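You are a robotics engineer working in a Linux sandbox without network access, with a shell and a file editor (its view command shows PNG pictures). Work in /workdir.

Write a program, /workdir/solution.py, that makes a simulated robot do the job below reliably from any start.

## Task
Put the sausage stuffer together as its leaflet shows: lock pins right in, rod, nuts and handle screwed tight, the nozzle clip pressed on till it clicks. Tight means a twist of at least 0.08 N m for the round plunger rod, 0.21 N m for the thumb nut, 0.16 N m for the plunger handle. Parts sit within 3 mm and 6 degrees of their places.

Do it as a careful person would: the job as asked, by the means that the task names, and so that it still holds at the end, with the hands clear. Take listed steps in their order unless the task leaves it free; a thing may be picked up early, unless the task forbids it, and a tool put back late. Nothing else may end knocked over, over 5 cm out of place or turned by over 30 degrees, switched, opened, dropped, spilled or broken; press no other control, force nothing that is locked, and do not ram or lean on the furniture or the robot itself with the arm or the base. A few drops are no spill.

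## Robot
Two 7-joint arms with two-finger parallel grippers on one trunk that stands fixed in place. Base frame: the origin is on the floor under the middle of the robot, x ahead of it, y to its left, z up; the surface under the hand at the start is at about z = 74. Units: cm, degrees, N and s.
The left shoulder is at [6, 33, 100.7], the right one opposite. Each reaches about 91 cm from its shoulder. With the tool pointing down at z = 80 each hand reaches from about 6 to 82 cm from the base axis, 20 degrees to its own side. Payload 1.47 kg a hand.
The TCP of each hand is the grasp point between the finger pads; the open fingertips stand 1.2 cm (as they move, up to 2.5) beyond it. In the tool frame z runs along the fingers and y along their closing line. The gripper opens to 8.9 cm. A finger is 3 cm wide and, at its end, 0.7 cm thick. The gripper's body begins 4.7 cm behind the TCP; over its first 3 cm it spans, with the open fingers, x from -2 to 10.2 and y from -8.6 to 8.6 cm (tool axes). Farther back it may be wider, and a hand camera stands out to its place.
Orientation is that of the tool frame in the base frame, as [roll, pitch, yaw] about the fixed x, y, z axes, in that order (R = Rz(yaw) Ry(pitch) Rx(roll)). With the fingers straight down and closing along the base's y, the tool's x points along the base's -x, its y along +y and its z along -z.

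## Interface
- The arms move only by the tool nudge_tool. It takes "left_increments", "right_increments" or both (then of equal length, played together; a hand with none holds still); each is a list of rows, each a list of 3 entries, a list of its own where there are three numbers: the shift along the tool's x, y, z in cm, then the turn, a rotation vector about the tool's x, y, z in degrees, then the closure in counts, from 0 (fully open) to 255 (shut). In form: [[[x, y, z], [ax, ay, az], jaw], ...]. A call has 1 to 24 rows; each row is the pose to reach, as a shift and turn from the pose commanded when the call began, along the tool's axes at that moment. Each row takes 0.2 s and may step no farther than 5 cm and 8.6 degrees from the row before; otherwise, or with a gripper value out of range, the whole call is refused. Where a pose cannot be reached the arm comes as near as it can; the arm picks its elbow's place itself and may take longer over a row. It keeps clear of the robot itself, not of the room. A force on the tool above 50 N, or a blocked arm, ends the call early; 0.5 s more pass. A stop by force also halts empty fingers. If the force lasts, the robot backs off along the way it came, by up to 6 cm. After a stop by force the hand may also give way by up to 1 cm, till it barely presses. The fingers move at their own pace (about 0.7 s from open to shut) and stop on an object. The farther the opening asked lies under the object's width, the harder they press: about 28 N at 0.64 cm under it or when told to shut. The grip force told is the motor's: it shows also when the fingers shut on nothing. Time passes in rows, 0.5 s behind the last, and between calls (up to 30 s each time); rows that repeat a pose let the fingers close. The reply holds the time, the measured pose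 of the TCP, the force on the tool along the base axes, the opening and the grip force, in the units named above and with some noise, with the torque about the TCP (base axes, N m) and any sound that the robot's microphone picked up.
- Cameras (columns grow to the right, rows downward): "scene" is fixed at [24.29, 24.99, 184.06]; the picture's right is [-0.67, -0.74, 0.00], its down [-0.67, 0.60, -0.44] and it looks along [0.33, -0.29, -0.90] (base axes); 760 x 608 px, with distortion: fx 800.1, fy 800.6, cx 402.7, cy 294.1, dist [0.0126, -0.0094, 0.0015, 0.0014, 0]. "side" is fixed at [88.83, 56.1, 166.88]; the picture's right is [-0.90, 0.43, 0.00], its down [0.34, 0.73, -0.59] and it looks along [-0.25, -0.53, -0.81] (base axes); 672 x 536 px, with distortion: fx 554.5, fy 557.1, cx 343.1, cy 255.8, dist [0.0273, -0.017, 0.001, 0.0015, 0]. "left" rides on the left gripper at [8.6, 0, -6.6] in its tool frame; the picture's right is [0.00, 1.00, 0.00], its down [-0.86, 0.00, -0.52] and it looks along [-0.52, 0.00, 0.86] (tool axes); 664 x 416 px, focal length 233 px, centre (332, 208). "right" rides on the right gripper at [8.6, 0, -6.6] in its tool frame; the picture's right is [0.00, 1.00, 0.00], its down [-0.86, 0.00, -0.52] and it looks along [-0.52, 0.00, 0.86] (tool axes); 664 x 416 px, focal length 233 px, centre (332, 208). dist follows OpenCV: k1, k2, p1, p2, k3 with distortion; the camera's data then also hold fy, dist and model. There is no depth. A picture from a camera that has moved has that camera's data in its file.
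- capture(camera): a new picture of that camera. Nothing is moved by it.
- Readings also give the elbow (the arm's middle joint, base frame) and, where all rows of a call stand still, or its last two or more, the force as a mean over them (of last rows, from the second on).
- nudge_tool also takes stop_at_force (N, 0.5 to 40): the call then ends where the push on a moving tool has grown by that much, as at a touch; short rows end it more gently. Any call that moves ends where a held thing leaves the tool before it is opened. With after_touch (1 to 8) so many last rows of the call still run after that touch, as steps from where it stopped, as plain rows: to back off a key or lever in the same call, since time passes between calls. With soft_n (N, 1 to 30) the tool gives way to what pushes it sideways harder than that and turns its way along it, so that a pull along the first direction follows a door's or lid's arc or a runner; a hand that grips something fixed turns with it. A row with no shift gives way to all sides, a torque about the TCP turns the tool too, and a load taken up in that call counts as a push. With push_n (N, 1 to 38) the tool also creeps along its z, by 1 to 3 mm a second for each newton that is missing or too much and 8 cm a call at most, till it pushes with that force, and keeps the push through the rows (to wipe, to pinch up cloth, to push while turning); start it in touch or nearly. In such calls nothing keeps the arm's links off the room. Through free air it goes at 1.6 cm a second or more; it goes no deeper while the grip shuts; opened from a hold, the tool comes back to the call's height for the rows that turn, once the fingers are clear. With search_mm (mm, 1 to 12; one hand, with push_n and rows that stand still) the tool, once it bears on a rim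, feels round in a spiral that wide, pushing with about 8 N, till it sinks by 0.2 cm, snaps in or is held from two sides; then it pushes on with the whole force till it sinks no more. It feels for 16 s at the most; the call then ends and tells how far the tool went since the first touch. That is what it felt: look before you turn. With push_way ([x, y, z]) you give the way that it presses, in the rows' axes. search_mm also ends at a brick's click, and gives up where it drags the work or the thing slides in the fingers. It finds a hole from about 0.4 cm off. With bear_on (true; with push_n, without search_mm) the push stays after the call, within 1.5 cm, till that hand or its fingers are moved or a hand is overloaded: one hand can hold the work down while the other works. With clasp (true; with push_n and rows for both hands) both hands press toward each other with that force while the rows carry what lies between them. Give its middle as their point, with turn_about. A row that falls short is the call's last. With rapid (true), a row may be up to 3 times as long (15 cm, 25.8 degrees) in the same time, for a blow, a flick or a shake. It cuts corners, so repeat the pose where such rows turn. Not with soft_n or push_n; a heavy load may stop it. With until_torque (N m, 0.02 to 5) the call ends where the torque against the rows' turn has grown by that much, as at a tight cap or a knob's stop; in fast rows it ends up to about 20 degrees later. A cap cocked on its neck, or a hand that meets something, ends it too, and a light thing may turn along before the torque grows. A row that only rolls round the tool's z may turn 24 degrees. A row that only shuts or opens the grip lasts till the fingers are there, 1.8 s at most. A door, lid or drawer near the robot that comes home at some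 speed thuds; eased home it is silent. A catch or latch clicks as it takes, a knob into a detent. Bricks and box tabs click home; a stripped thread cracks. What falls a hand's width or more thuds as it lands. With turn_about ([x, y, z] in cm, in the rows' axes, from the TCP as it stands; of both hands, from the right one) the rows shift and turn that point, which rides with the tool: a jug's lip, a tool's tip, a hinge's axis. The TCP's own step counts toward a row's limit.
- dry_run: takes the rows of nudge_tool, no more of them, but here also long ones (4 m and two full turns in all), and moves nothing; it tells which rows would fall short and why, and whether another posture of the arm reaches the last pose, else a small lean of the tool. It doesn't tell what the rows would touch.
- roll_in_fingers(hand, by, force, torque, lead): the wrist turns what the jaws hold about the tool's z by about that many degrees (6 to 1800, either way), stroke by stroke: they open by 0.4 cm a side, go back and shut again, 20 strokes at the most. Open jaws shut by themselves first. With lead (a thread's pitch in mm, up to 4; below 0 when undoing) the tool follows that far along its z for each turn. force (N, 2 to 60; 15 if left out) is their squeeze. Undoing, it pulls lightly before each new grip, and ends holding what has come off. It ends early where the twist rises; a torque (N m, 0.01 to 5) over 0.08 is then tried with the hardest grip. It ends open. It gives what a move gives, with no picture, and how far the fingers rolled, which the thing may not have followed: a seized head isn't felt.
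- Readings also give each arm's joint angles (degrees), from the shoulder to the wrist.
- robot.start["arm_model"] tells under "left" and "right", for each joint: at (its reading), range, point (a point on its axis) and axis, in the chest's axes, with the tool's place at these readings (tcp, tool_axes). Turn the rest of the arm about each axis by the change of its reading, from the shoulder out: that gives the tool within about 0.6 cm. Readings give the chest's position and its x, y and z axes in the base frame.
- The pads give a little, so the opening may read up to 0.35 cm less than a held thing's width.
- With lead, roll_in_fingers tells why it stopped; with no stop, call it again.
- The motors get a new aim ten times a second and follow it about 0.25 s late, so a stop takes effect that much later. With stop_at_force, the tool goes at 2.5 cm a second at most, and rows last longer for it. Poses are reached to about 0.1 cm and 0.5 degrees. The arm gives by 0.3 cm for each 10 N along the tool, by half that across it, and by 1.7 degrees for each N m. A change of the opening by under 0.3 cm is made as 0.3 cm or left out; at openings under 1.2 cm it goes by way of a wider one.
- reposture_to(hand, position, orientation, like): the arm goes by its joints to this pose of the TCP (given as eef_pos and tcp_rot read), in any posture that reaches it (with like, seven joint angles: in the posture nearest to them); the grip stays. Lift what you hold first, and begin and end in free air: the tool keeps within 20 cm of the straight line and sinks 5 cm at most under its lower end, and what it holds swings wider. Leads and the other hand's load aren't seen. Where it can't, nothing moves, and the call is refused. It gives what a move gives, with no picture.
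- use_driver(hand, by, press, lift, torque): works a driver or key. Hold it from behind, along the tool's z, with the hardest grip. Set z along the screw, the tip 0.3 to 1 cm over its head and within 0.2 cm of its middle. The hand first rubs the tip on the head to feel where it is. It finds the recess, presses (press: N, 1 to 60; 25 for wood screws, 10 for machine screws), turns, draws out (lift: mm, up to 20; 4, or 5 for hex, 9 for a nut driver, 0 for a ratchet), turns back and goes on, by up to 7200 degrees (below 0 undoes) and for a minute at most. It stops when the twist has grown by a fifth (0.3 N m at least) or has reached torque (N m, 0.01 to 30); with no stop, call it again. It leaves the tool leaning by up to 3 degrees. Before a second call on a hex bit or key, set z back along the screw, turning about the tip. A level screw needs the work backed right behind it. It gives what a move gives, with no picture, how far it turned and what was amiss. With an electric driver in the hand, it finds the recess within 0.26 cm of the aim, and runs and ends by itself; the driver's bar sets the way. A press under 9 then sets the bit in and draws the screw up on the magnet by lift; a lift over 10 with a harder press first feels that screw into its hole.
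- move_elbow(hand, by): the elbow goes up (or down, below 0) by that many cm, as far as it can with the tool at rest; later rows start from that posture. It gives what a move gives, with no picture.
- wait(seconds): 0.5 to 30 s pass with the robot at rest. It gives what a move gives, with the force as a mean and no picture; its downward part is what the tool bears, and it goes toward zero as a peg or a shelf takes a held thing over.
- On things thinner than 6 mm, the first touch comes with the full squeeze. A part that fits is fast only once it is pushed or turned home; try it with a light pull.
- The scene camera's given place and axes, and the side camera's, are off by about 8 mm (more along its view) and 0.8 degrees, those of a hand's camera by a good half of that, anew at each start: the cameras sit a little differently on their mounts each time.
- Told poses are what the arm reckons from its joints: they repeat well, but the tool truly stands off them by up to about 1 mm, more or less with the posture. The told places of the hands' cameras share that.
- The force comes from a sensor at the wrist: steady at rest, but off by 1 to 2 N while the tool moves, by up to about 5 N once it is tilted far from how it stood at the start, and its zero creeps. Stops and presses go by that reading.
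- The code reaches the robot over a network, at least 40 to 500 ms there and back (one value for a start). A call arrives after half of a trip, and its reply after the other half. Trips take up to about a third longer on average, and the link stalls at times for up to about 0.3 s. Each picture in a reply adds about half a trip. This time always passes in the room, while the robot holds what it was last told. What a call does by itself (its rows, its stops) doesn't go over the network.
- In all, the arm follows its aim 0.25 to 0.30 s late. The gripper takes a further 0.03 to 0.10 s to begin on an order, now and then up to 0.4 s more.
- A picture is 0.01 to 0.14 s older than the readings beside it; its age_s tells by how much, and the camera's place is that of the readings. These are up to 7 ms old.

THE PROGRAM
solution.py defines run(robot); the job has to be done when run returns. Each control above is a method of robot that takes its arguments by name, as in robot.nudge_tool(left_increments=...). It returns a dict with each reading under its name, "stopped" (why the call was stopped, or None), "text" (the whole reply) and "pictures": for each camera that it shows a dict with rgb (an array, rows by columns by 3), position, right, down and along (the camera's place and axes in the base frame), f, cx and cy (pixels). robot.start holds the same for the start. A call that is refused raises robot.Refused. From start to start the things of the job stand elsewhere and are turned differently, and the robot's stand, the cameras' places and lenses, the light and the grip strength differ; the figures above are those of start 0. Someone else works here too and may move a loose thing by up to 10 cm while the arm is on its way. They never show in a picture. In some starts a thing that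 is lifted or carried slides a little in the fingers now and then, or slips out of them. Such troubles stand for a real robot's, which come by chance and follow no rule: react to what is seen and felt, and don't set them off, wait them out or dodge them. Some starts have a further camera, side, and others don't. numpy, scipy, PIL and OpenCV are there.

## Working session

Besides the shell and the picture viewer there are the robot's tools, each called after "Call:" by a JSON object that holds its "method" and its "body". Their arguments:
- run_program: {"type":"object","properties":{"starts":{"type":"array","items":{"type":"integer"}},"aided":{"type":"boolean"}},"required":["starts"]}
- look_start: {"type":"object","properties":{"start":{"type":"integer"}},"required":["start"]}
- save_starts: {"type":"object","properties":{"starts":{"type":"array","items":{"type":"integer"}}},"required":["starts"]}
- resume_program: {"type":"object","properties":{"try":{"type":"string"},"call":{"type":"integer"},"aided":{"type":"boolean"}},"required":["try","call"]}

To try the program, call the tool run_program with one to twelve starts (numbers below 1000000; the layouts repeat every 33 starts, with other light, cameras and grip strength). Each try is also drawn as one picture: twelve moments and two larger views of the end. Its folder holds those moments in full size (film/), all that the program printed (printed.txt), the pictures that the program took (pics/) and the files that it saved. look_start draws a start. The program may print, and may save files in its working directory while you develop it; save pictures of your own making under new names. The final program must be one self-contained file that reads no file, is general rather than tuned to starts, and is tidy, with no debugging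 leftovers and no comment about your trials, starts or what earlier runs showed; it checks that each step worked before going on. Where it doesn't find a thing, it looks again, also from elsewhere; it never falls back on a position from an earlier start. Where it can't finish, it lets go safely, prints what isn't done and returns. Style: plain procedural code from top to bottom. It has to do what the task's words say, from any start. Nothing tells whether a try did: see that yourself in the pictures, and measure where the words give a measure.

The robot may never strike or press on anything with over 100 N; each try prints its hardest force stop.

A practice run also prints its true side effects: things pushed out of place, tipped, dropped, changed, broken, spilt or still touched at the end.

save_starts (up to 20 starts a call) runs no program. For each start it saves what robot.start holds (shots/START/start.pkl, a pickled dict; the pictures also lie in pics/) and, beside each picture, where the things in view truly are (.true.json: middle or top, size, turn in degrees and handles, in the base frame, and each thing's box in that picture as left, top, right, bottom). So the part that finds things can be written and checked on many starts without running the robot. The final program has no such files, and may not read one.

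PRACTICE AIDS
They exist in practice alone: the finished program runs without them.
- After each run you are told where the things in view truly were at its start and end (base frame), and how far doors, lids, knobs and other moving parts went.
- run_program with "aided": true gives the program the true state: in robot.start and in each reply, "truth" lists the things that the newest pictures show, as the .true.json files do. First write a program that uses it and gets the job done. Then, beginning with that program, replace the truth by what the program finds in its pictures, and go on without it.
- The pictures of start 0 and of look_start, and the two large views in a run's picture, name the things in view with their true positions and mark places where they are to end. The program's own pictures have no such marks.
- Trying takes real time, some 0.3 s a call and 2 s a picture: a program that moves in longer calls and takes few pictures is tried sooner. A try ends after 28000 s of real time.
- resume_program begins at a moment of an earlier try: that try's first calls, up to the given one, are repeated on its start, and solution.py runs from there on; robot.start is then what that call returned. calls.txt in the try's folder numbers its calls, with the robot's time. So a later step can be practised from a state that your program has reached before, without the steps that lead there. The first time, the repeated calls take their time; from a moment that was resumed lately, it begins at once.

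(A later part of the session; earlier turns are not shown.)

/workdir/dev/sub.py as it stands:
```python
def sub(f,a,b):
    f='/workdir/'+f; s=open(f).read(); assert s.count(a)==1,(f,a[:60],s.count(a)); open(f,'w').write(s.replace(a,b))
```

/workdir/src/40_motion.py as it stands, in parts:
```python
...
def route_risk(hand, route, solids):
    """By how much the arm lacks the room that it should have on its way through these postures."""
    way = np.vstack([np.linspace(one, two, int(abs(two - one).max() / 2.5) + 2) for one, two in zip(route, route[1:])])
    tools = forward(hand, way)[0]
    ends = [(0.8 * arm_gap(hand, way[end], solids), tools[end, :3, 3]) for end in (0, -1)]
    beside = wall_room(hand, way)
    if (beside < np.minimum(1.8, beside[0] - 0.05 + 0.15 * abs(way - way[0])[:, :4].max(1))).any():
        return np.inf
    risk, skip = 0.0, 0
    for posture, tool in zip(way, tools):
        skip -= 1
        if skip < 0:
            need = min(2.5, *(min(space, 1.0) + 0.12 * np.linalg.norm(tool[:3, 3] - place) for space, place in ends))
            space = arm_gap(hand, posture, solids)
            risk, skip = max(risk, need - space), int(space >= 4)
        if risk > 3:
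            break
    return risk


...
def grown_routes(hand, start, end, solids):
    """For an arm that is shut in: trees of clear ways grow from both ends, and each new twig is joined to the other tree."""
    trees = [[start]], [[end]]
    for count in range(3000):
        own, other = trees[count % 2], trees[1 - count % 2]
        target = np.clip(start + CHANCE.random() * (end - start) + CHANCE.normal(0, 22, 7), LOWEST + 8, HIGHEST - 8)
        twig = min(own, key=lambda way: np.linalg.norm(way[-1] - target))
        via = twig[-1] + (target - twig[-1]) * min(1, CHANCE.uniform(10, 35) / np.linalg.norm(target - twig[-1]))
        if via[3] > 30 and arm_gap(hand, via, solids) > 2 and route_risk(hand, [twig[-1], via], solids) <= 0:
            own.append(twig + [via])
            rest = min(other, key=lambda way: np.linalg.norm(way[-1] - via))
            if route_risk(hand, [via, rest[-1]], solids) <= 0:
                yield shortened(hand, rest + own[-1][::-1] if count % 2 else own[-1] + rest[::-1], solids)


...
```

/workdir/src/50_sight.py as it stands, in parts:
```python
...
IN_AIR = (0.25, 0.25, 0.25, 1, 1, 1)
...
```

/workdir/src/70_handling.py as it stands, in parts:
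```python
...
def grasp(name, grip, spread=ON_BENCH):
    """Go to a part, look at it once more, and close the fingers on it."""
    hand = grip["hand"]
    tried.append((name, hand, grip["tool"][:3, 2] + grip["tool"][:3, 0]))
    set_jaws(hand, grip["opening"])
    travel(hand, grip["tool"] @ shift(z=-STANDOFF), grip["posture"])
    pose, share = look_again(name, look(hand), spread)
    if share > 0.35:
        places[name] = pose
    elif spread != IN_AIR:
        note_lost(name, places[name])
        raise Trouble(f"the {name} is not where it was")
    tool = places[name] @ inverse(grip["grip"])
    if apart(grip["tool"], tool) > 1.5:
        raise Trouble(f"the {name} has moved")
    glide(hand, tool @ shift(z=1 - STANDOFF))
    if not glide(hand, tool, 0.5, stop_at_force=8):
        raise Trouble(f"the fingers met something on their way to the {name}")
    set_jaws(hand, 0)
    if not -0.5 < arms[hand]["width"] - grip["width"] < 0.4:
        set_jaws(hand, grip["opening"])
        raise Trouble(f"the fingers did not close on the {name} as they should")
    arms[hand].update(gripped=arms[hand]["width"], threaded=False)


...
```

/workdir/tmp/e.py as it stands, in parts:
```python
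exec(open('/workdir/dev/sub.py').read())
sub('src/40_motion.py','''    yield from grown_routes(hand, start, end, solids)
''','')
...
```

```bash
cd /workdir && cat src/25_arm.py && cat src/80_steps.py
```

```text
# ---------------------------------------------------------------- the arms

SHOULDERS = {"left": np.array([6.0, 33.0, 100.7]), "right": np.array([6.0, -33.0, 100.7])}
SIGNS = {"left": np.array([-1, 1, -1, 1, -1, 1, -1]), "right": np.ones(7)}
LOWEST, HIGHEST = np.array([-175, -116, -175, -3, -175, -95, -175]), np.array([175, 118, 175, 181, 175, 178, 175])
UPPER_ARM, FOREARM, WRIST, FLANGE = np.array([(5.25, 0, 29.3), (-7.75, 0, 34.25), (-7.6, 0, 9.7), (0, 0, 14.97)])
ELBOW_BALLS = np.array([(0, 0, 0, 6.5), (0, -8, 0, 5), (-3.5, -4.5, 5, 5), (-7.75, -1, 10, 5.2), (-7.75, 0, 15, 5), (-7.75, 0, 20, 4.8)])
WRIST_BALLS = np.array([(0, -3.5, -10, 4.4), (0, -6, -5, 4.2), (0, -6, 0, 4.5), (0, 0, 0, 6)])
WIDEST = 8.88
DOWN = turn(y=180)
ROOM = {}        # the y of the wall on the right, and the solids of that wall, the bench and the robot's trunk


def set_wall(y):
    solids = joined(box((15, 140), (-120, 120), (40, BENCH)), box((36, 140), (y - 30, y), (40, 200)), box((-30, 14), (-14, 14), (40, 150)))["solids"]
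    ROOM.update(wall=y, solids=solids)


def about_y(angles):
    return Rotation.from_rotvec(np.outer(angles, (0, 1, 0)), degrees=True).as_matrix()


def about_z(angles):
    return Rotation.from_rotvec(np.outer(angles, (0, 0, 1)), degrees=True).as_matrix()


def forward(hand, postures):
    """For rows of joint angles: the tool's poses, and balls that cover the arm from the elbow to the wrist."""
    q = (np.atleast_2d(postures) * SIGNS[hand]).T
    axes = about_z(q[0]) @ about_y(q[1]) @ about_z(q[2])
    elbows = SHOULDERS[hand] + axes @ UPPER_ARM
    axes = axes @ about_y(q[3])
    wrists = elbows + axes @ FOREARM
    mirror = (1, SIGNS[hand][0], 1)
    near = elbows[:, :, None] + axes @ (ELBOW_BALLS[:, :3] * mirror).T
    axes = axes @ about_z(q[4])
    far = wrists[:, :, None] + axes @ (WRIST_BALLS[:, :3] * mirror).T
    balls = np.tile(np.vstack([ELBOW_BALLS, WRIST_BALLS]), (len(axes), 1, 1))
    balls[:, :, :3] = np.dstack([near, far]).transpose(0, 2, 1)
    axes = axes @ about_y(q[5])
    tools = np.tile(np.eye(4), (len(axes), 1, 1))
    tools[:, :3, 3], tools[:, :3, :3] = wrists + axes @ (WRIST + FLANGE), axes @ about_z(q[6] + 180)
    return tools, balls


def wall_room(hand, postures):
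    """How far the arm stays from the wall on the right."""
    balls = forward(hand, postures)[1]
    return (balls[:, :, 1] - balls[:, :, 3]).min(1) - ROOM["wall"]


def spare_reach(hand, tool):
    """How much farther the arm could stretch at this pose of the tool."""
    x, y, z = apply(inverse(tool), SHOULDERS[hand])
    return np.linalg.norm(UPPER_ARM) + np.linalg.norm(FOREARM) - np.hypot(z + WRIST[2] + FLANGE[2], np.hypot(x, y) + WRIST[0])


def postures_for(hand, tool):
    """Rows of joint angles that give this pose, one set for each angle of the last joint."""
    last = np.tile(np.arange(-172.0, 173, 2), 2)
    branch = np.repeat((1, -1), len(last) // 2)
    palm = tool[:3, :3] @ about_z(180 - last)
    wrist = tool[:3, 3] - SHOULDERS[hand] - palm @ (WRIST + FLANGE)
    upper, fore = np.linalg.norm(UPPER_ARM), np.linalg.norm(FOREARM)
    cosine = ((wrist ** 2).sum(1) - upper ** 2 - fore ** 2) / (2 * upper * fore)
    bend = np.degrees(np.arccos(np.clip(cosine, -1, 1))) + angle_between(UPPER_ARM, FOREARM)
    local = about_y(-bend) @ UPPER_ARM + FOREARM
    hinge = palm[:, :, 1]
    level = wrist - hinge * (wrist * hinge).sum(1, keepdims=True)
    along = local[:, 2] / np.linalg.norm(level, axis=1)
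    fine = (abs(cosine) < 1) & (abs(along) < 1)
    if not fine.any():
        return np.zeros((0, 7))
    last, branch, palm, wrist, bend, local, hinge, level, along = (
        values[fine] for values in (last, branch, palm, wrist, bend, local, hinge, level, along))
    z = along[:, None] * unit(level) + (branch * np.sqrt(1 - along ** 2))[:, None] * np.cross(hinge, unit(level))
    x = (wrist - local[:, 2:] * z) / local[:, :1]
    elbow = np.stack([x, np.cross(z, x), z], axis=2)
    top, end = elbow @ about_y(-bend), elbow.transpose(0, 2, 1) @ palm
    rest = np.c_[bend, np.degrees([np.arctan2(-end[:, 0, 1], end[:, 1, 1]), np.arctan2(-end[:, 2, 0], end[:, 2, 2])]).T, last]
    rows = np.vstack([np.c_[np.degrees([np.arctan2(s * top[:, 1, 2], s * top[:, 0, 2]), s * np.arccos(np.clip(top[:, 2, 2], -1, 1)),
                                        np.arctan2(s * top[:, 2, 1], -s * top[:, 2, 0])]).T, rest] for s in SIDES]) * SIGNS[hand]
    return rows[((rows > LOWEST + 3) & (rows < HIGHEST - 3)).all(1)]


def strain(hand, postures):
    """How awkward postures are: twisted, near a joint's stop, nearly straight or near the wall."""
    margin = np.minimum(postures - LOWEST, HIGHEST - postures)
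    beside = wall_room(hand, postures) if len(postures) else np.zeros(0)
    twist = (postures[:, 2] / 45) ** 2 + (postures[:, 0] / 110) ** 2 + (postures[:, 4] / 110) ** 2
    stops = (2 * ramp(margin, 30, 5) ** 2 + 5 * ramp(margin, 14, 3) ** 2).sum(1)
    return twist + stops + 3 * ramp(postures[:, 3], 60, 25) ** 2 + np.where(beside < 2, np.inf, 3 * ramp(beside, 6, 2) ** 2)


def fingertip(width):
    """How far the fingertips stand beyond the TCP."""
    return np.sqrt(5.5 ** 2 - (width / 2 - 0.9) ** 2) - 3.0


def pad_shape(width):
    y, tip = width / 2, fingertip(width)
    return both_sides(joined(box((-1.5, 1.5), (y, y + 0.7), (tip - 4, tip)), box((-0.8, 0.8), (y + 0.6, y + 1.3), (tip - 4, tip - 0.9))))


def linkage_shape(width):
    y, tip = width / 2, fingertip(width)
    return both_sides(joined(box((-1.45, 1.45), (y + 0.2, y + 1.9), (tip - 5.2, tip - 3.8)), box((-1.2, 1.2), (y, y + 3.4), (tip - 7, tip - 5.2)),
                             box((-0.7, 0.7), (y + 2, y + 5.2), (tip - 8.6, tip - 6.3))))


HOUSING = joined(box((-2.4, 2.9), (-5.1, 5.1), (-8.2, -4.85)), box((-3.7, 3.5), (-5.1, 5.1), (-15, -8.2)),
                 box((-5.6, -3.2), (-1.7, 1.7), (-11.8, -8.2)))
CAMERA = joined(box((7.1, 10.6), (-1.2, 1.2), (-9.9, -6.7)), box((3.5, 7.5), (-0.5, 0.5), (-12.6, -9.2)))


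def skin(model, step, margin=0.0):
    """Balls all over a shape's surface, as rows of centre and radius."""
    points = []
    for solid in model["solids"]:
        xs, ys, zs = (np.linspace(-half, half, int(2 * half / step) + 2) for half in solid[12:15])
        if solid[15] < 99:
            angles = np.linspace(0, 2 * np.pi, int(6 * solid[15] / step) + 4, endpoint=False)
            grid = np.array([(solid[15] * np.cos(angle), solid[15] * np.sin(angle), z) for angle in angles for z in zs])
        else:
            grid = np.array(list(itertools.product(xs, ys, zs)))
            grid = grid[(abs(grid) > solid[12:15] - 1e-6).any(1)]
        points.append(apply(inverse(solid[:12].reshape(3, 4)), grid))
    points = np.vstack(points)
    return np.c_[points, np.full(len(points), margin)]


HOUSING_SKIN = np.vstack([skin(HOUSING, 2.1, 0.6), skin(CAMERA, 1.8, 0.5), [(0, 0, z, 5.5) for z in (-18, -22, -26)]])


@functools.lru_cache(maxsize=None)
def finger_skin(width):
    return np.vstack([skin(pad_shape(width), 0.9), skin(linkage_shape(width), 1.5, 0.3)])


@functools.lru_cache(maxsize=None)
def linkage_skin(width):
    return np.vstack([skin(linkage_shape(width), 4, 0.3), skin(joined(HOUSING, CAMERA), 9, 0.6), (0, 0, -26, 5.8)])


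@functools.lru_cache(maxsize=None)
def part_skin(kind):
    return skin(SHAPES[kind], 1.0)


def placed(balls, pose):
    return np.c_[apply(pose, balls[:, :3]), balls[:, 3]]


# ---------------------------------------------------------------- bringing a part to its seat

GUIDES = {"seal": ["piston"], "rod": ["piston"], "crossbar": ["post 1", "post 2"], "nut 1": ["post 1"], "nut 2": ["post 2"], "handle": ["rod"]}
ASIDE = {"crossbar": 4.5, "handle": 3.0, "nut": 2.5, "clip": 1.8}      # held so far aside, the part does not hide where it goes
ENTERED = {"post": 2.0, "clip": 0.95}      # so far from its seat, the part is surely on its way in
LEAD_IN = {"rod": 0.55, "nut": 0.47, "handle": 0.72}      # so far it sinks over its stud till the thread bears


def load_pose(hand):
    return arms[hand]["pose"] @ held[hand][1]


def bring(hand, pose, pace, **options):
    """Glide so that the part in the hand comes to a pose."""
    return glide(hand, pose @ inverse(held[hand][1]), pace, **options)


def guided_seat(name):
    """A part's seat, shifted as far as the parts that it goes on to stand off theirs."""
    offsets = [places[guide][:3, 3] - seat_of(guide)[:3, 3] for guide in GUIDES.get(name, ["base"])]
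    return shift(*np.mean(offsets, axis=0)[:2]) @ seat_of(name)


def line_up(hand, name):
    """Hold a part just short of where it goes in. Returns its goal, as this hand's camera sees it, and the way in."""
    kind, way = kind_of(name), places["base"][:3, :3] @ way_of(name)
    _, goal, posture = seating(hand, name, grip_of(hand))
    if goal is None:
        raise Trouble(f"the {name} lies badly in the fingers")
    on_seat = inverse(seat_of(name)) @ goal
    entry = TRAVELS[kind] - SHORT.get(kind, 0)
    side = (goal @ inverse(held[hand][1]))[:3, 1] * (1, 1, 0)
    side = places["base"][:3, 0] if kind == "clip" else side
    side = ASIDE.get(kind, 0) * side * (-1 if side @ (goal[:3, 3] - SHOULDERS[hand]) > 0 else 1)
    dead_ends.append((name, hand))
    travel(hand, shift(*side - max(entry + 2, 2.5) * way) @ goal @ inverse(held[hand][1]), posture)
    dead_ends.pop()
    hover = -max((2.7 if kind == "barrel" else entry) + 0.7, 0.7) * way
    for attempt in range(4):
        view = look(hand)
        if check_grip(view):
            raise Trouble(f"the {name} has slid in the fingers")
        if (attempt == 0 or name not in GUIDES) and 0 < refit_machine(view) < 0.3:
            note_lost("base", places["base"])
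            raise Trouble("the base is not where it was")
        for guide in GUIDES.get(name, ()) if attempt == 0 or kind not in ASIDE else ():
            refit_top(guide, view)
        goal = guided_seat(name) @ on_seat
        error = step_between(shift(*hover) @ goal, load_pose(hand))
        if attempt and np.linalg.norm(error[:3]) < 0.3:
            break
        if not bring(hand, shift(*hover) @ goal, 0.8, stop_at_force=5):
            raise Trouble(f"the {name} met something on its way")
    bring(hand, shift(*hover) @ goal, 0.8, stop_at_force=5)
    return goal, way


def insert(hand, name):
    """Put the part in the hand on its seat, feeling round for the way in where it catches."""
    kind = kind_of(name)
    goal, way = line_up(hand, name)
    bring(hand, shift(*(0 if kind in SHORT else 0.3) * way) @ goal, 0.15, stop_at_force=4)
    for width in (3, 5, None):
        offset = (goal - load_pose(hand))[:3, 3]
        if np.linalg.norm(np.cross(offset, way)) > 0.9:
            break
        if offset @ way < ENTERED.get(kind, 0.4):
            if kind == "pin" and offset @ way > -0.4:
                bring(hand, shift(*(offset @ way + 0.8) * way) @ load_pose(hand), 0.15, stop_at_force=4)
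            return
        if width and kind not in ("gasket", "seal", "piston"):
            nudge(hand, [np.zeros(6)] * 2, push_n=8, search_mm=width, push_way=(way @ arms[hand]["aim"][:3, :3]).tolist())
    raise Trouble(f"the {name} did not go in")


def start_thread(hand, name):
    """Set the part in the hand on its stud: feel the stud's end off centre, then find the place where the part sinks lower."""
    kind, (goal, _) = kind_of(name), line_up(hand, name)
    round_about = [radius * turn(z=angle)[:2, 0] for radius, first in ((0.16, 0), (0.32, 30)) for angle in range(first, 360, 60)]
    heights = []
    for offset in [0.5 * arms[hand]["aim"][:2, 1], (0, 0)] + round_about:
        bring(hand, shift(*offset, TRAVELS[kind] + 0.4) @ goal, 0.4, stop_at_force=8)
        bring(hand, shift(*offset, 0.2) @ goal, 0.15, stop_at_force=4)
        heights.append(load_pose(hand)[2, 3] - goal[2, 3])
        if len(heights) > 1 and abs(max(heights) - heights[-1] - LEAD_IN[kind]) < 0.22 and heights[-1] < TRAVELS[kind] - 0.1:
            arms[hand]["threaded"] = True
            return
    raise Trouble(f"the {name} did not go on to its thread")


def entered(name, pose):
    """Whether a part that lies so is on its seat or on its way in."""
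    kind, offset = kind_of(name), inverse(seat_of(name)) @ pose
    short = -offset[:3, 3] @ way_of(name)
    aside = np.linalg.norm(offset[:3, 3] + short * way_of(name))
    tilt = angle_between(offset[:3, :3] @ way_of(name), way_of(name))
    if kind in SCREWED:
        return tilt < 20 and aside < 1.0 and -0.6 < short < 2.0
    return tilt < (15 if kind in SHORT else 6) and aside < 0.7 and -0.6 < short < (0.95 if kind == "clip" else 0.4) + SHORT.get(kind, 0)


def note_fitted(name):
    places[name] = guided_seat(name)
    fitted.extend({name} - set(fitted))


def not_fitted(name):
    fitted.remove(name)
    note_lost(name, places[name])
    raise Trouble(f"the {name} is not on its seat")


def seen_on_seat(hand, name, spread=(0.25, 0.25, 0.25, 3, 3, 0)):
    """Look at a fitted part. Returns its pose in the axes of its seat, and how well the picture shows it."""
    view = look(hand)
    refit_machine(view)
    pose, share = refit(name, [view], spread)
    return inverse(seat_of(name)) @ pose, share


def press(hand, tool, posture, back, force):
    """Push with the fingers from the offset back towards a pose. Returns how far short of it they stop."""
    make_way_for(hand)
    travel(hand, shift(*back) @ tool, posture)
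    glide(hand, shift(*-(0.2 + 0.055 * force) * unit(back)) @ tool, 0.2, stop_at_force=force)
    short = (arms[hand]["pose"][:3, 3] - tool[:3, 3]) @ unit(back)
    glide(hand, shift(*back + 1.5 * Z) @ tool, 0.8)
    return short


def level_ring(hand, name):
    """Press a ring down where it has caught on its way."""
    thickness, width = {"gasket": (0.58, 8.35), "seal": (0.78, 6.75)}[name]
    for _ in range(4):
        pose, share = seen_on_seat(hand, name)
        if share < 0.35 or np.hypot(*pose[:2, 3]) > 1.0:
            break
        if pose[2, 3] + width / 2 * np.hypot(*pose[:2, 2]) < 0.3:
            return
        top = seat_of(name) @ shift(*pose[:2, 3], thickness + fingertip(width)) @ turn(z=heading(pose[:3, 2]))
        tools = [(abs(wrapped(angle - 90, 180)) / 15, top @ turn(z=angle) @ DOWN) for angle in range(0, 360, 30)]
        hand, tool, posture = choose_touch(tools, 3 * Z, width, [name, "piston", "base"])
        set_jaws(hand, width)
        press(hand, tool, posture, 3 * Z, 7)
    not_fitted(name)


def push_pin_home(name):
    """The fingers that hold a pin cannot follow it right in, so a fingertip pushes it the rest of the way and feels where it stops."""
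    seat = seat_of(name)
    tools = [(abs(swing) / 30 + abs(tilt - 35) / 30, seat @ turn(z=swing) @ DOWN @ turn(y=-tilt) @ shift(1.5, 0, -fingertip(0)))
             for tilt in (25, 35, 45) for swing in (0, 20, -20)]
    hand, tool, posture = choose_touch(tools, -3 * seat[:3, 0], 0, [name])
    set_jaws(hand, 0)
    for force, height in ((8, 0), (14, 0.3), (14, -0.3)):
        short = press(hand, shift(z=height) @ tool, posture, -3 * seat[:3, 0], force)
        if short < -0.35:
            not_fitted(name)
        if short < 0.35:
            return
    raise Trouble(f"the {name} does not go right in")


def press_clip(hand):
    """If the clip has not clicked under the fingers that held it, press it on with a fingertip."""
    top = seat_of("clip") @ shift(0.2, 0, 1.38)
    tools = [(abs(tilt - 35) / 20, top @ shift(z=0.7 * np.sin(np.radians(tilt))) @ turn(y=-tilt) @ DOWN @ turn(z=spin) @ shift(z=-fingertip(0)))
             for tilt in (35, 45, 55) for spin in (90, -90)]
    for force in (25, 30, 36, None):
        if any("snap" in sound or "click" in sound for sound in sounds):
            return hand
        if force:
            hand, tool, posture = choose_touch(tools, 2 * Z - places["base"][:3, 0] / 4, 0, ["clip"])
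            set_jaws(hand, 0)
            press(hand, tool, posture, 2 * Z - places["base"][:3, 0] / 4, force)
            set_jaws(hand, 7)
    raise Trouble("the clip does not click")


# ---------------------------------------------------------------- screwing

TIGHT = {"rod": 0.08, "nut": 0.21, "handle": 0.16}
PITCH = {"rod": 0.1, "nut": 0.125, "handle": 0.1}
ROLL_LIMIT = 160
GIVE = 0.07         # cm that the arm gives along the tool for each newton


def rolled(hand):
    """How far the last joint stands from the middle of its range; clockwise seen from above counts up."""
    return SIGNS[hand][6] * arms[hand]["joints"][6]


def roll(hand, angle, sink=0.0, pace=23.5, **options):
    count = int(np.ceil(abs(angle) / pace)) or 1
    return nudge(hand, [np.array([0, 0, sink, 0, 0, angle]) * row / count for row in range(1, count + 1)], **options)


def twist(hand):
    return arms[hand]["torque"][2]


def upright(hand, place):
    """The tool's pose at a place, pointing straight down and turned as it is now."""
    return aimed(place, -Z, arms[hand]["aim"][:3, 0])


def regrip(hand, name, place):
    """Open the fingers, turn the wrist back and close them again. Returns the twist that is read with no load."""
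    back = rolled(hand) + ROLL_LIMIT
    set_jaws(hand, arms[hand]["gripped"] + 1.3)
    if name == "handle":
        back = max(back, 0) // 180 * 180
        glide(hand, upright(hand, place + 2.4 * Z), 1.3)
    roll(hand, -back)
    unloaded = twist(hand)
    there = glide(hand, upright(hand, place), 0.7, stop_at_force=8)
    if there:
        set_jaws(hand, 0)
    if not there or abs(arms[hand]["width"] - arms[hand]["gripped"]) > 0.45:
        raise Trouble(f"the fingers lost their hold on the {name}")
    return unloaded


def bear_down(hand, force):
    """Nothing keeps the plunger from turning with its handle but the friction under the piston, which grows with this push."""
    wanted = arms[hand]["force"][2] + force
    for _ in range(1 + force // 10):
        nudge(hand, [np.array([0, 0, GIVE * (wanted - arms[hand]["force"][2]), 0, 0, 0])] * 2)


def tighten(hand, name, place):
    """Turn on in small steps till the twist is well above what is asked, or something slips above it."""
    unloaded, twists, tight = regrip(hand, name, place), [0.0], TIGHT[kind_of(name)]
    if name == "handle":
        bear_down(hand, 22)
        unloaded = max(unloaded, twist(hand))
    while len(twists) < 20 and np.mean(twists[-2:]) < 1.5 * tight:
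        nudge(hand, [np.array([0, 0, 0, 0, 0, 4.0])] * 2)
        twists.append(twist(hand) - unloaded)
    if name == "handle":
        glide(hand, upright(hand, place))
    return len(twists) < 20 or np.mean(twists[-6:]) > 1.15 * tight


def align_handle(hand, place):
    """Turn the tight handle on, and the plunger with it, till it lies along the crossbar."""
    angle = (heading(load_pose(hand)[:3, 0]) - heading(places["base"][:3, 0])) % 180
    for _ in range(2):
        regrip(hand, "handle", place)
        roll(hand, angle / 2, pace=12)


def screw_tight(hand, name):
    """Screw on the part in the hand, which has entered its thread."""
    kind = kind_of(name)
    place = np.r_[load_pose(hand)[:2, 3], arms[hand]["pose"][2, 3]]
    lowest = place[2] + min(0, seat_of(name)[2, 3] - load_pose(hand)[2, 3]) - 0.1
    for _ in range(26):
        regrip(hand, name, place)
        angle = min(ROLL_LIMIT - rolled(hand), 180 if kind == "handle" else 320)
        sink, before = PITCH[kind] * angle / 360, rolled(hand)
        if kind == "handle":
            bear_down(hand, 5)
        stopped = roll(hand, angle, sink, until_torque=0.065)["stopped"]
        place[2] = max(lowest, place[2] - sink * (rolled(hand) - before) / angle)
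        if (stopped or place[2] == lowest) and tighten(hand, name, place):
            return align_handle(hand, place) if kind == "handle" else None
    raise Trouble(f"the {name} does not come tight")


def take_hold(name, hands):
    """Grip a part again that stands on its thread, and return the hand."""
    def room(hand, grip):
        return crowding(arm_solids(OTHER[hand]), [grip["tool"], grip["tool"] @ shift(z=-STANDOFF)], WIDEST) if on_axis(grip) else np.inf

    grip = choose_grip(name, room, hands)
    if grip is None:
        raise Trouble(f"no hand can turn the {name}")
    grasp(name, grip, (0.2, 0.2, 0.2, 0, 0, 5))
    note_grip(name, grip)
    arms[grip["hand"]]["threaded"] = True
    return grip["hand"]


def find_on_thread(hand, name):
    """See how high a part stands on its thread, and how it is turned."""
    views = close_views(hand, apply(seat_of(name), middle_of(name)))
    poses = [guided_seat(name) @ shift(z=0.3) @ turn(z=angle) for angle in range(0, 180, 15 if name == "handle" else 180)]
    pose, share = best_judged(name, poses, views, (0.2, 0.2, 0.4, 0, 0, 8))
    if share < 0.45:
        note_lost(name, places[name])
        raise Trouble(f"the {name} has come off its thread")
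    places[name] = pose


def hold_piston(hand):
    """Grip the piston's hub so that the other hand has room to turn the rod."""
    sweep = moved_solids(joined(tube(4, 20, 23), tube(7.5, 23, 28), tube(11.5, 28, 60))["solids"], places["base"])
    grip = choose_grip("piston", lambda hand, grip: crowding(sweep, [grip["tool"]], grip["opening"]) if grip["width"] < 5 else np.inf, [hand], ("seal",))
    if grip is None:
        raise Trouble("no hand can hold the piston")
    make_way_for(hand)
    grasp("piston", grip, (0.2, 0.2, 0.02, 0, 0, 0))


def centre_plunger(hand):
    """The barrel fits closely, so the plunger is lifted by its rod and set down in the very middle."""
    for _ in range(4):
        view = look(hand)
        refit_machine(view)
        refit_top("piston", view)
        offset = (places["piston"] - seat_of("piston"))[:2, 3]
        if np.linalg.norm(offset) < 0.11:
            break
        start = arms[hand]["aim"]
        glide(hand, shift(z=0.5) @ start)
        glide(hand, shift(*-offset, 0.5) @ start)
        glide(hand, shift(*-offset, -0.2) @ start, 0.15, stop_at_force=3)
        places["piston"] = seat_of("piston")
    places["seal"] = guided_seat("seal")
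```

```bash
cd /workdir && cat src/90_run.py && cat tmp/runfake.sh && cat dev/build.py
```

```text
# ---------------------------------------------------------------- the job

PATIENCE = 1500      # seconds after which a step that keeps going wrong is given up


def on_its_seat(name, views):
    """Whether the pictures show a part on its seat. The sides of a post look the same at any height, so only its upper end counts."""
    model, middle, wanted = shape_of(name), middle_of(name), 0.4
    if kind_of(name) == "post":
        model, middle, wanted = dict(model, edges=model["edges"][model["edges"][:, 2] > 15.5]), 17 * Z, 0.5
    others = solids_of(other for other in places if other != name)
    pose, share = fit_pose(model, places[name], views, others, (0.25, 0.25, 0.25, 2, 2, 4), shift(*apply(places[name], middle)), 6)
    return share > wanted and abs(apply(pose, middle) - apply(seat_of(name), middle)).max() < 0.45 and angle_between(pose[:3, 2], Z) < 6


def confirm(hand, name):
    """See that a part is on its seat, from more sides if the first look leaves a doubt."""
    views = [look(hand)]
    refit_machine(views[0])
    if not on_its_seat(name, views) and not on_its_seat(name, views + close_views(hand, apply(places[name], middle_of(name)))):
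        not_fitted(name)


def bring_to_seat(name):
    """Get a part on to its seat, and return the hand that holds it there or looks at it."""
    screwed = kind_of(name) in SCREWED and name not in fitted
    if name in places and entered(name, places[name]):
        hand = "left" if seat_of(name)[1, 3] >= 0 else "right"
        set_jaws(hand, WIDEST)
        if not screwed:
            close_views(hand, apply(places[name], middle_of(name)))
            return hand
        find_on_thread(hand, name)
        make_way_for(OTHER[hand])
        if name == "rod":
            hold_piston(OTHER[hand])
        return take_hold(name, [hand] if name == "rod" else HANDS)
    hand = fetch(name)
    if name == "rod":
        hold_piston(OTHER[hand])
    else:
        make_way_for(hand)
    sounds.clear()
    (start_thread if screwed else insert)(hand, name)
    return hand


def fit_part(name):
    kind, hand = kind_of(name), bring_to_seat(name)
    if hand in held:
        if kind in SCREWED:
            screw_tight(hand, name)
        if kind == "rod":
            draw_back(OTHER[hand])
            make_way_for(hand)
            centre_plunger(hand)
        if kind == "clip":
            bring(hand, shift(z=-1.7) @ load_pose(hand), 0.15, stop_at_force=24)
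        let_go(hand)
    note_fitted(name)
    if kind in ("gasket", "seal"):
        level_ring(hand, name)
    elif kind == "pin":
        push_pin_home(name)
    else:
        confirm(press_clip(hand) if kind == "clip" else hand, name)


def get_clear(hand):
    """Take a hand, and what it holds, back from whatever it is close to."""
    tool = arms[hand]["pose"]
    if hand in held:
        name = held[hand][0]
        if name == "base" or arms[hand]["threaded"]:
            let_go(hand)
            places[name] = levelled(places[name], BENCH + SEATS[name][2, 3])
            return
        way, offset = places["base"][:3, :3] @ way_of(name), load_pose(hand)[:3, 3] - seat_of(name)[:3, 3]
        if np.linalg.norm(np.cross(offset, way)) < 2:
            draw_out(hand, -way * max(0, TRAVELS[kind_of(name)] + 2 + offset @ way))
        elif arm_gap(hand, arms[hand]["joints"], obstacles()) < 1.5:
            glide(hand, shift(z=2) @ tool, 0.5, stop_at_force=8)
    elif lost or hand_gap(np.vstack([obstacles(), arm_solids(OTHER[hand])]), tool, arms[hand]["width"]) < 1.5:
        if apart(tool, rest_pose(hand)) > 2:
            draw_back(hand, 1.2 * (arms[hand]["jaw"] == 255))


def recover(start_afresh):
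    """Get the hands clear, and know again where each part is."""
    for hand in sorted(HANDS, key=lambda hand: hand in held):
        get_clear(hand)
    for hand in list(held) if start_afresh else ():
        set_down(hand)
    if lost or start_afresh:
        find_lost()


def keep_trying(step, *arguments):
    """Do a step; after each trouble put things in order and try it again. Returns whether it was done."""
    tried.clear()
    deadline = link["time"] + PATIENCE
    for attempt in range(8):
        try:
            if attempt and step is not survey:
                recover(attempt % 2 == 0)
            step(*arguments)
            return True
        except Exception as trouble:
            print(f"Trouble: {trouble}.")
            if "cannot be found" in str(trouble) or link["time"] > deadline:
                break
    return False


def finish():
    """Leave nothing in the hands and take them well clear."""
    for hand in HANDS:
        with contextlib.suppress(Trouble, link["robot"].Refused):
            get_clear(hand)
    for hand in sorted(HANDS, key=lambda hand: -arms[hand]["pose"][0, 3]):
        with contextlib.suppress(Trouble, link["robot"].Refused):
            if hand in held:
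                set_down(hand)
        with contextlib.suppress(Trouble, link["robot"].Refused):
            if hand in held:
                glide(hand, shift(z=BENCH - arms[hand]["pose"][2, 3]) @ arms[hand]["aim"], 0.5, stop_at_force=3)
                let_go(hand)
            travel(hand, rest_pose(hand))


def run(robot):
    link["robot"] = robot
    take_readings(robot.start)
    for hand in HANDS:
        learn_wood(hand, robot.start["pictures"][hand])
    find_wall(view_from("right", robot.start["pictures"]["right"]))
    left = list(STEPS)
    if keep_trying(survey) and keep_trying(bring_base_near):
        while left and keep_trying(fit_part, left[0]):
            left.pop(0)
    finish()
    print("Not done: " + ", ".join(left) + "." if left else "The sausage stuffer is put together.")
cd /workdir; OMP_NUM_THREADS=1 timeout 570 python3 tmp/f2.py "$@"
import sys,glob,base64,pickle
# usage: build.py final | build.py dev [exp.py] [checkpoint.pkl]
src=''.join(open(f).read() for f in sorted(glob.glob('/workdir/src/*.py')))
if sys.argv[1]=='dev':
    src+=open('/workdir/dev/hooks.py').read()+'\n'+open('/workdir/dev/truthpose.py').read()
    for a in sys.argv[2:]:
        if a.endswith('.pkl'):
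            raw=open(a,'rb').read(); src+=f"\nimport base64\nSTATE=_pickle.loads(base64.b64decode({base64.b64encode(raw)!r}))\n"; print('resume at call',pickle.loads(raw)['calls'])
        else: src+='\n'+open(a).read()
    src+='''
_run=run
def run(robot):
    t=_time.time()
    try: _run(robot)
    except BaseException: log(_tb.format_exc()); print(_tb.format_exc()[-700:])
    log('END real',round(_time.time()-t),'cpu',round(_time.process_time()))
'''
open('/workdir/solution.py','w').write(src); compile(src,'s','exec'); print(len(src.splitlines()),'lines')
```

```bash
cd /workdir && cat > tmp/ed.py <<'EOF'
exec(open('/workdir/dev/sub.py').read())
sub('src/70_handling.py','    elif spread != IN_AIR:\n','    elif spread != IN_AIR and name not in fitted:\n')
sub('src/40_motion.py','''    risk, skip = 0.0, 0
    for posture, tool in zip(way, tools):''','''    risk, skip = max(0.0, way[:, 3].max() - max(173, *way[[0, -1], 3])) / 4, 0      # a folded arm comes too near the trunk
    for posture, tool in zip(way, tools):''')
sub('src/40_motion.py','if via[3] > 30 and arm_gap','if 30 < via[3] < 172 and arm_gap')
EOF
python3 tmp/ed.py; cat dev/hooks.py | head -150; cat tmp/f2.py | head -60
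```

```text
# ================= development hooks (never in the final file)
import warnings; warnings.filterwarnings('ignore')
import time as _time, pickle as _pickle, sys as _sys, traceback as _tb, os as _os
np.set_printoptions(precision=2, suppress=True, linewidth=200)
_L = {'f': None, 'calls': 0, 'pics': 0, 't': 0, 'truth': None, 'last': None}
def log(*a):
    if _L['f'] is None: _L['f'] = open('log.txt', 'w', buffering=1)
    _L['f'].write(f"[{_L['calls']} {_L['t']:.0f}s] " + ' '.join(str(x) for x in a) + '\n')
def say(*a): log('##', *a)
def _state(): return {'places': dict(places), 'held': dict(held), 'wall': ROOM.get('wall', -49), 'lost': dict(lost), 'fitted': list(fitted), 'mounts': dict(mounts), 'drifts': dict(drifts), 'wood': dict(wood_tints), 'arms': {h: dict(a) for h, a in arms.items()}, 'calls': _L['calls'], 'extra': {k: v for k, v in link.items() if k != 'robot'}}
def checkpoint(tag):
    log('CHECKPOINT', tag); _pickle.dump(_state(), open(f"cp_{tag.replace(' ', '_')}.pkl", 'wb'))
def restore(robot, s):
    link['robot'] = robot; link.update(s.get('extra', {}))
    places.update(s['places']); held.update(s['held']); set_wall(s.get('wall', -58)); lost.update(s.get('lost', {})); fitted.extend(s['fitted']); mounts.update(s['mounts']); drifts.update(s.get('drifts', {})); wood_tints.update(s['wood']); arms.update(s['arms']); [a.setdefault('crept',False) for a in arms.values()]; [a.setdefault('gripped',a['width']) for a in arms.values()]; _L['calls'] = s['calls']
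def _p(T): return ' '.join(f'{v:.2f}' for v in T[:3, 3]) + ' | ' + ' '.join(f'{v:.1f}' for v in Rotation.from_matrix(T[:3, :3]).as_euler('xyz', degrees=True))
def _v(v, d=2): return ' '.join(f'{x:.{d}f}' for x in v)
_order = order
_T0 = _time.time()
class _Cap(BaseException): pass
def order(control, **kw):
    if _time.time() - _T0 > 4500: raise _Cap()
    try: r = _order(control, **kw)
    except Exception as e:
        _L['calls'] += 1; log('REFUSED', control, e); raise
    _L['calls'] += 1; _L['t'] = r['t']; _L['last'] = r
    hands = [h for h in HANDS if kw.get('hand') == h or h + '_increments' in kw] or [_L.get('hand', 'left')]
    _L['hand'] = hands[0]
    extra = [f'{k}: {r[k]}' for k in r if not k.startswith(('left_', 'right_', 'chest', 'left joints', 'right joints')) and k not in ('t', 'text', 'truth', 'pictures', 'stopped', 'hardest press of base, trunk or arm so far')]
    opts = {k: v for k, v in kw.items() if not k.endswith('_increments') and k not in ('hand', 'position', 'orientation', 'like')}
    for h in hands:
        a = arms[h]; rows = kw.get(h + '_increments')
        log(control[:5], h[0], (f'{len(rows)}r j{rows[-1][2]}' if rows else ''), opts or '', _p(a['pose']), 'F', _v(a['force'], 1), 'T', _v(a['torque']), 'w', a['width'], a['squeeze'], 'q', _v(a['joints'], 0), 'ey', round(min(99, wall_room(h, a['joints'])[0])),
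            ('dq %.0f' % abs(a['joints'] - kw['like']).max() if 'like' in kw else ''), ('STOP ' + r['stopped'].replace('stopped in ', '').replace('the force on the tool changed by as much', 'force')[:110]) if r['stopped'] else '', extra or '')
    return r
_view_from = view_from
def view_from(hand, picture):
    v = _view_from(hand, picture); _L['pics'] += 1; v['id'] = f"v{_L['calls']:04d}"
    cv2.imwrite(f"{v['id']}{hand[0]}.png", picture['rgb'][:, :, ::-1])
    _pickle.dump({'hand': hand, 'tool': v['tool'], 'width': v['width'], 'robot': v['robot'], 'pic': {k: x for k, x in picture.items() if k != 'rgb'}, 'state': _state(), 'truth': _L['truth']}, open(f"{v['id']}{hand[0]}.pkl", 'wb'))
    return v
def look(hand):
    r = link['robot'].capture(camera=hand); _L['calls'] += 1; _L['truth'] = r.get('truth')
    log('look', hand)
    return view_from(hand, r['pictures'][hand])
def truth_of(*words):
    return [(t['name'], t['centre'], t['yaw'], t['tilt'], t['foot_top_z']) for t in _L['truth'] or [] if any(w in t['name'] for w in words)]
_refit = refit
def refit(name, views, *a, **k):
    pose, share = _refit(name, views, *a, **k)
    log('refit', name, _p(pose), 'moved', _v(apply(pose, middle_of(name)) - apply(places[name], middle_of(name))), f'share {share:.2f}')
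    return pose, share
_look_again = look_again
def look_again(name, view, *a, **k):
    pose, share = _look_again(name, view, *a, **k)
    log('again', name, _p(pose), f'share {share:.2f}', truth_of(kind_of(name)))
    return pose, share
_refit_held = refit_held
def refit_held(view, *a, **k):
    pose, share = _refit_held(view, *a, **k); name, g = held[view['hand']]
    c = shift(z=fingertip(view['width']) - 0.8)
    log('held', name, 'change', _v(step_between(c, pose @ inverse(g) @ c)), f'share {share:.2f}')
    return pose, share
_refit_machine = refit_machine
def refit_machine(view):
    b = places['base']; s = _refit_machine(view); log('machine moved', _v(step_between(b, places['base'])), f'share {s:.2f}'); return s
_calibrate = calibrate
def calibrate(views, *a):
    s = _calibrate(views, *a); log('calibrated', round(s, 2), len(views), *[h + ' ' + _v(step_between(MOUNT, mounts[h])) + ' drift ' + _v(drifts[h]) for h in HANDS], 'base', _p(places['base'])); return s
_choose_grip = choose_grip
def choose_grip(name, *a, **k):
    t = _time.process_time(); g = _choose_grip(name, *a, **k)
    log('grip', name, None if g is None else (g['hand'], _p(g['tool']), round(g['total'], 2)), f'cpu {_time.process_time() - t:.1f}'); return g
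_refit_top = refit_top
def refit_top(name, view):
    b = places[name]; s = _refit_top(name, view); log('top', name, _v(places[name][:2, 3]), 'off seat', _v(places[name][:2, 3] - seat_of(name)[:2, 3]), f'share {s:.2f}'); return s
_line_up = line_up
def line_up(hand, name):
    g, w = _line_up(hand, name); log('lined up', name, 'err', _v(step_between(g, load_pose(hand))), truth_of(kind_of(name))); _L['goal'] = g; return g, w
_insert = insert
def insert(hand, name):
    _insert(hand, name); log('inserted', name, _v(step_between(_L['goal'], load_pose(hand))))
_press = press
def press(*a, **k):
    s = _press(*a, **k); log('pressed, short', round(s, 2)); return s
_find = find
def find(name, views, *a):
    t = _time.process_time(); _find(name, views, *a); log('find', name, _p(places[name]) if name in places else 'NOT FOUND', f'cpu {_time.process_time() - t:.0f}')
_best_judged = best_judged
def best_judged(name, *a, **k):
    pose, share = _best_judged(name, *a, **k); log('judged', name, None if pose is None else _p(pose), f'{share:.2f}'); return pose, share
_keep_trying = keep_trying
def keep_trying(step, *a):
    tag = a[0] if a else step.__name__
    checkpoint(tag); return _keep_trying(step, *a)
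_recover = recover
def recover(*a): log('RECOVER', a, 'held', [v[0] for v in held.values()], 'lost', list(lost)); _recover(*a)
_print = print
def print(*a):
    e = _sys.exc_info()[1]
    if e is not None and not isinstance(e, (Trouble, link['robot'].Refused)): log('BUG', _tb.format_exc()[-900:])
    log('PRINT', *a); _print(f"[{_L['calls']}]", *a)
_note_lost = note_lost
def note_lost(name, pose): log('LOST', name, _p(pose), truth_of(kind_of(name))); _note_lost(name, pose)
_start_thread = start_thread
def start_thread(hand, name):
    _start_thread(hand, name); log('THREAD', name, _v(step_between(_L['goal'], load_pose(hand))))
_tighten = tighten
def tighten(hand, name, place):
    n = _L['calls']; r = _tighten(hand, name, place); log('TIGHT', name, r, _L['calls'] - n); return r
exec(open('/workdir/dev/fake.py').read())
def screw_tight(hand,name):
    solids=np.vstack([obstacles(),arm_solids(OTHER[hand])]); q=arms[hand]['joints']
    g=min(hand_gap(solids,arms[hand]['pose']@turn(z=a),arms[hand]['width']+1.3) for a in range(0,360,15))
    if g<0.3: note('sweep',name,round(g,2))
    if name=='handle': glide(hand,shift(z=2.4)@arms[hand]['aim']); glide(hand,shift(z=-2.4)@arms[hand]['aim'])
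def press_clip(hand): return hand
def start_thread(hand,name):
    goal,_=line_up(hand,name); bring(hand,shift(z=0.7)@goal,0.4); arms[hand]['threaded']=True
def close_views(*a): return []
def wrap(fn,f):
    old=globals()[fn]
    def new(*a,**k): f(*a,**k); return old(*a,**k)
    globals()[fn]=new
OUT=[]
_press0=press
def press(*a): _press0(*a); return 0.0
wrap('take',lambda n,g: OUT.append(f"{n.replace(' ','')[:6]}:{g['hand'][0]}{g['total']:.0f}"))
wrap('hand_over',lambda h,p: OUT.append(f">{p['total']:.0f}"))
wrap('put_down',lambda h,s: OUT.append("v"+held[h][0][:3]))
def find_lost(): pass
def dump(tag): pickle.dump({'places':places,'held':held,'mounts':mounts,'wood':{},'arms':arms,'fitted':fitted,'wall':ROOM['wall']},open(f'/workdir/tmp/{tag}.pkl','wb'))
_print=print
def print(*a,**k):
    if 'flush' in k: return _print(*a,**k)
    if not any(o.startswith('!') for o in OUT): dump(f"fail{link['n']}")
    OUT.append('!'+a[0][9:].replace('the ','')[:34]+'!')
def job(n):
    OUT.clear(); places.update(load_start(n)); t=time.process_time(); link['n']=n
    import signal; signal.signal(signal.SIGALRM,lambda *a:(_ for _ in ()).throw(KeyboardInterrupt())); signal.alarm(400)
    try: return job2(n,t)
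    except KeyboardInterrupt: return f'{n} TIMEOUT '+' '.join(OUT)
    finally: signal.alarm(0)
def job2(n,t):
    link['now']='base'; keep_trying(bring_base_near); OUT.append('|%d,%d|'%tuple(places['base'][:2,3].round()))
    for name in STEPS:
        link['now']=name
        if not keep_trying(fit_part,name): OUT.append('FAIL '+name); break
    finish()
    return f"{n} cpu{time.process_time()-t:.0f} "+' '.join(o for o in OUT if not (o[:3] in('gas','pis','sea','rod','bar','pos','cro','nut','noz','han') and o[-1] in '012345' and o[-2] in 'lr'))+(' '+str(NOTES) if NOTES else '')
if __name__=='__main__':
    from multiprocessing import Pool
    with Pool(2) as p:
        for r in p.imap_unordered(job,[int(a) for a in sys.argv[1:]] or range(33)): print(r,flush=True)
```

```bash
cd /workdir && time bash tmp/runfake.sh 30 4 14 13 10 7 2>&1 | tail -20
```

```text
30 cpu24 vnut vgas vcro |60,0| !'robot'.! !'robot'.! !'robot'.! !'robot'.! !'robot'.! !'robot'.! !'robot'.! !'robot'.! FAIL piston
4 cpu45 pin1:l0 vpin pin2:r0 vpin vnut vnut |57,-3| !'robot'.! !'robot'.! !'robot'.! !'robot'.! !'robot'.! !'robot'.! !'robot'.! !'robot'.! FAIL piston
14 cpu29 pin1:l0 vpin pin2:l0 vpin vnut |56,7| !'robot'.! !'robot'.! !'robot'.! !'robot'.! !'robot'.! !'robot'.! !'robot'.! !'robot'.! FAIL piston
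10 cpu18 pin1:l0 vpin pin2:l0 vpin |56,7| !'robot'.! !'robot'.! !'robot'.! !'robot'.! !'robot'.! !'robot'.! !'robot'.! !'robot'.! FAIL piston
13 cpu47 vhan clip:l0 vcli pin1:l1 vpin pin2:l0 vpin vnut |56,10| !'robot'.! !'robot'.! !'robot'.! !'robot'.! !'robot'.! !'robot'.! !'robot'.! !'robot'.! FAIL piston
7 cpu40 pin2:l0 vpin vnut vnut vgas |60,0| !'robot'.! !'robot'.! !'robot'.! !'robot'.! !'robot'.! !'robot'.! !'robot'.! !'robot'.! FAIL piston
real	1m54.612s
user	3m21.243s
sys	0m1.847s
```

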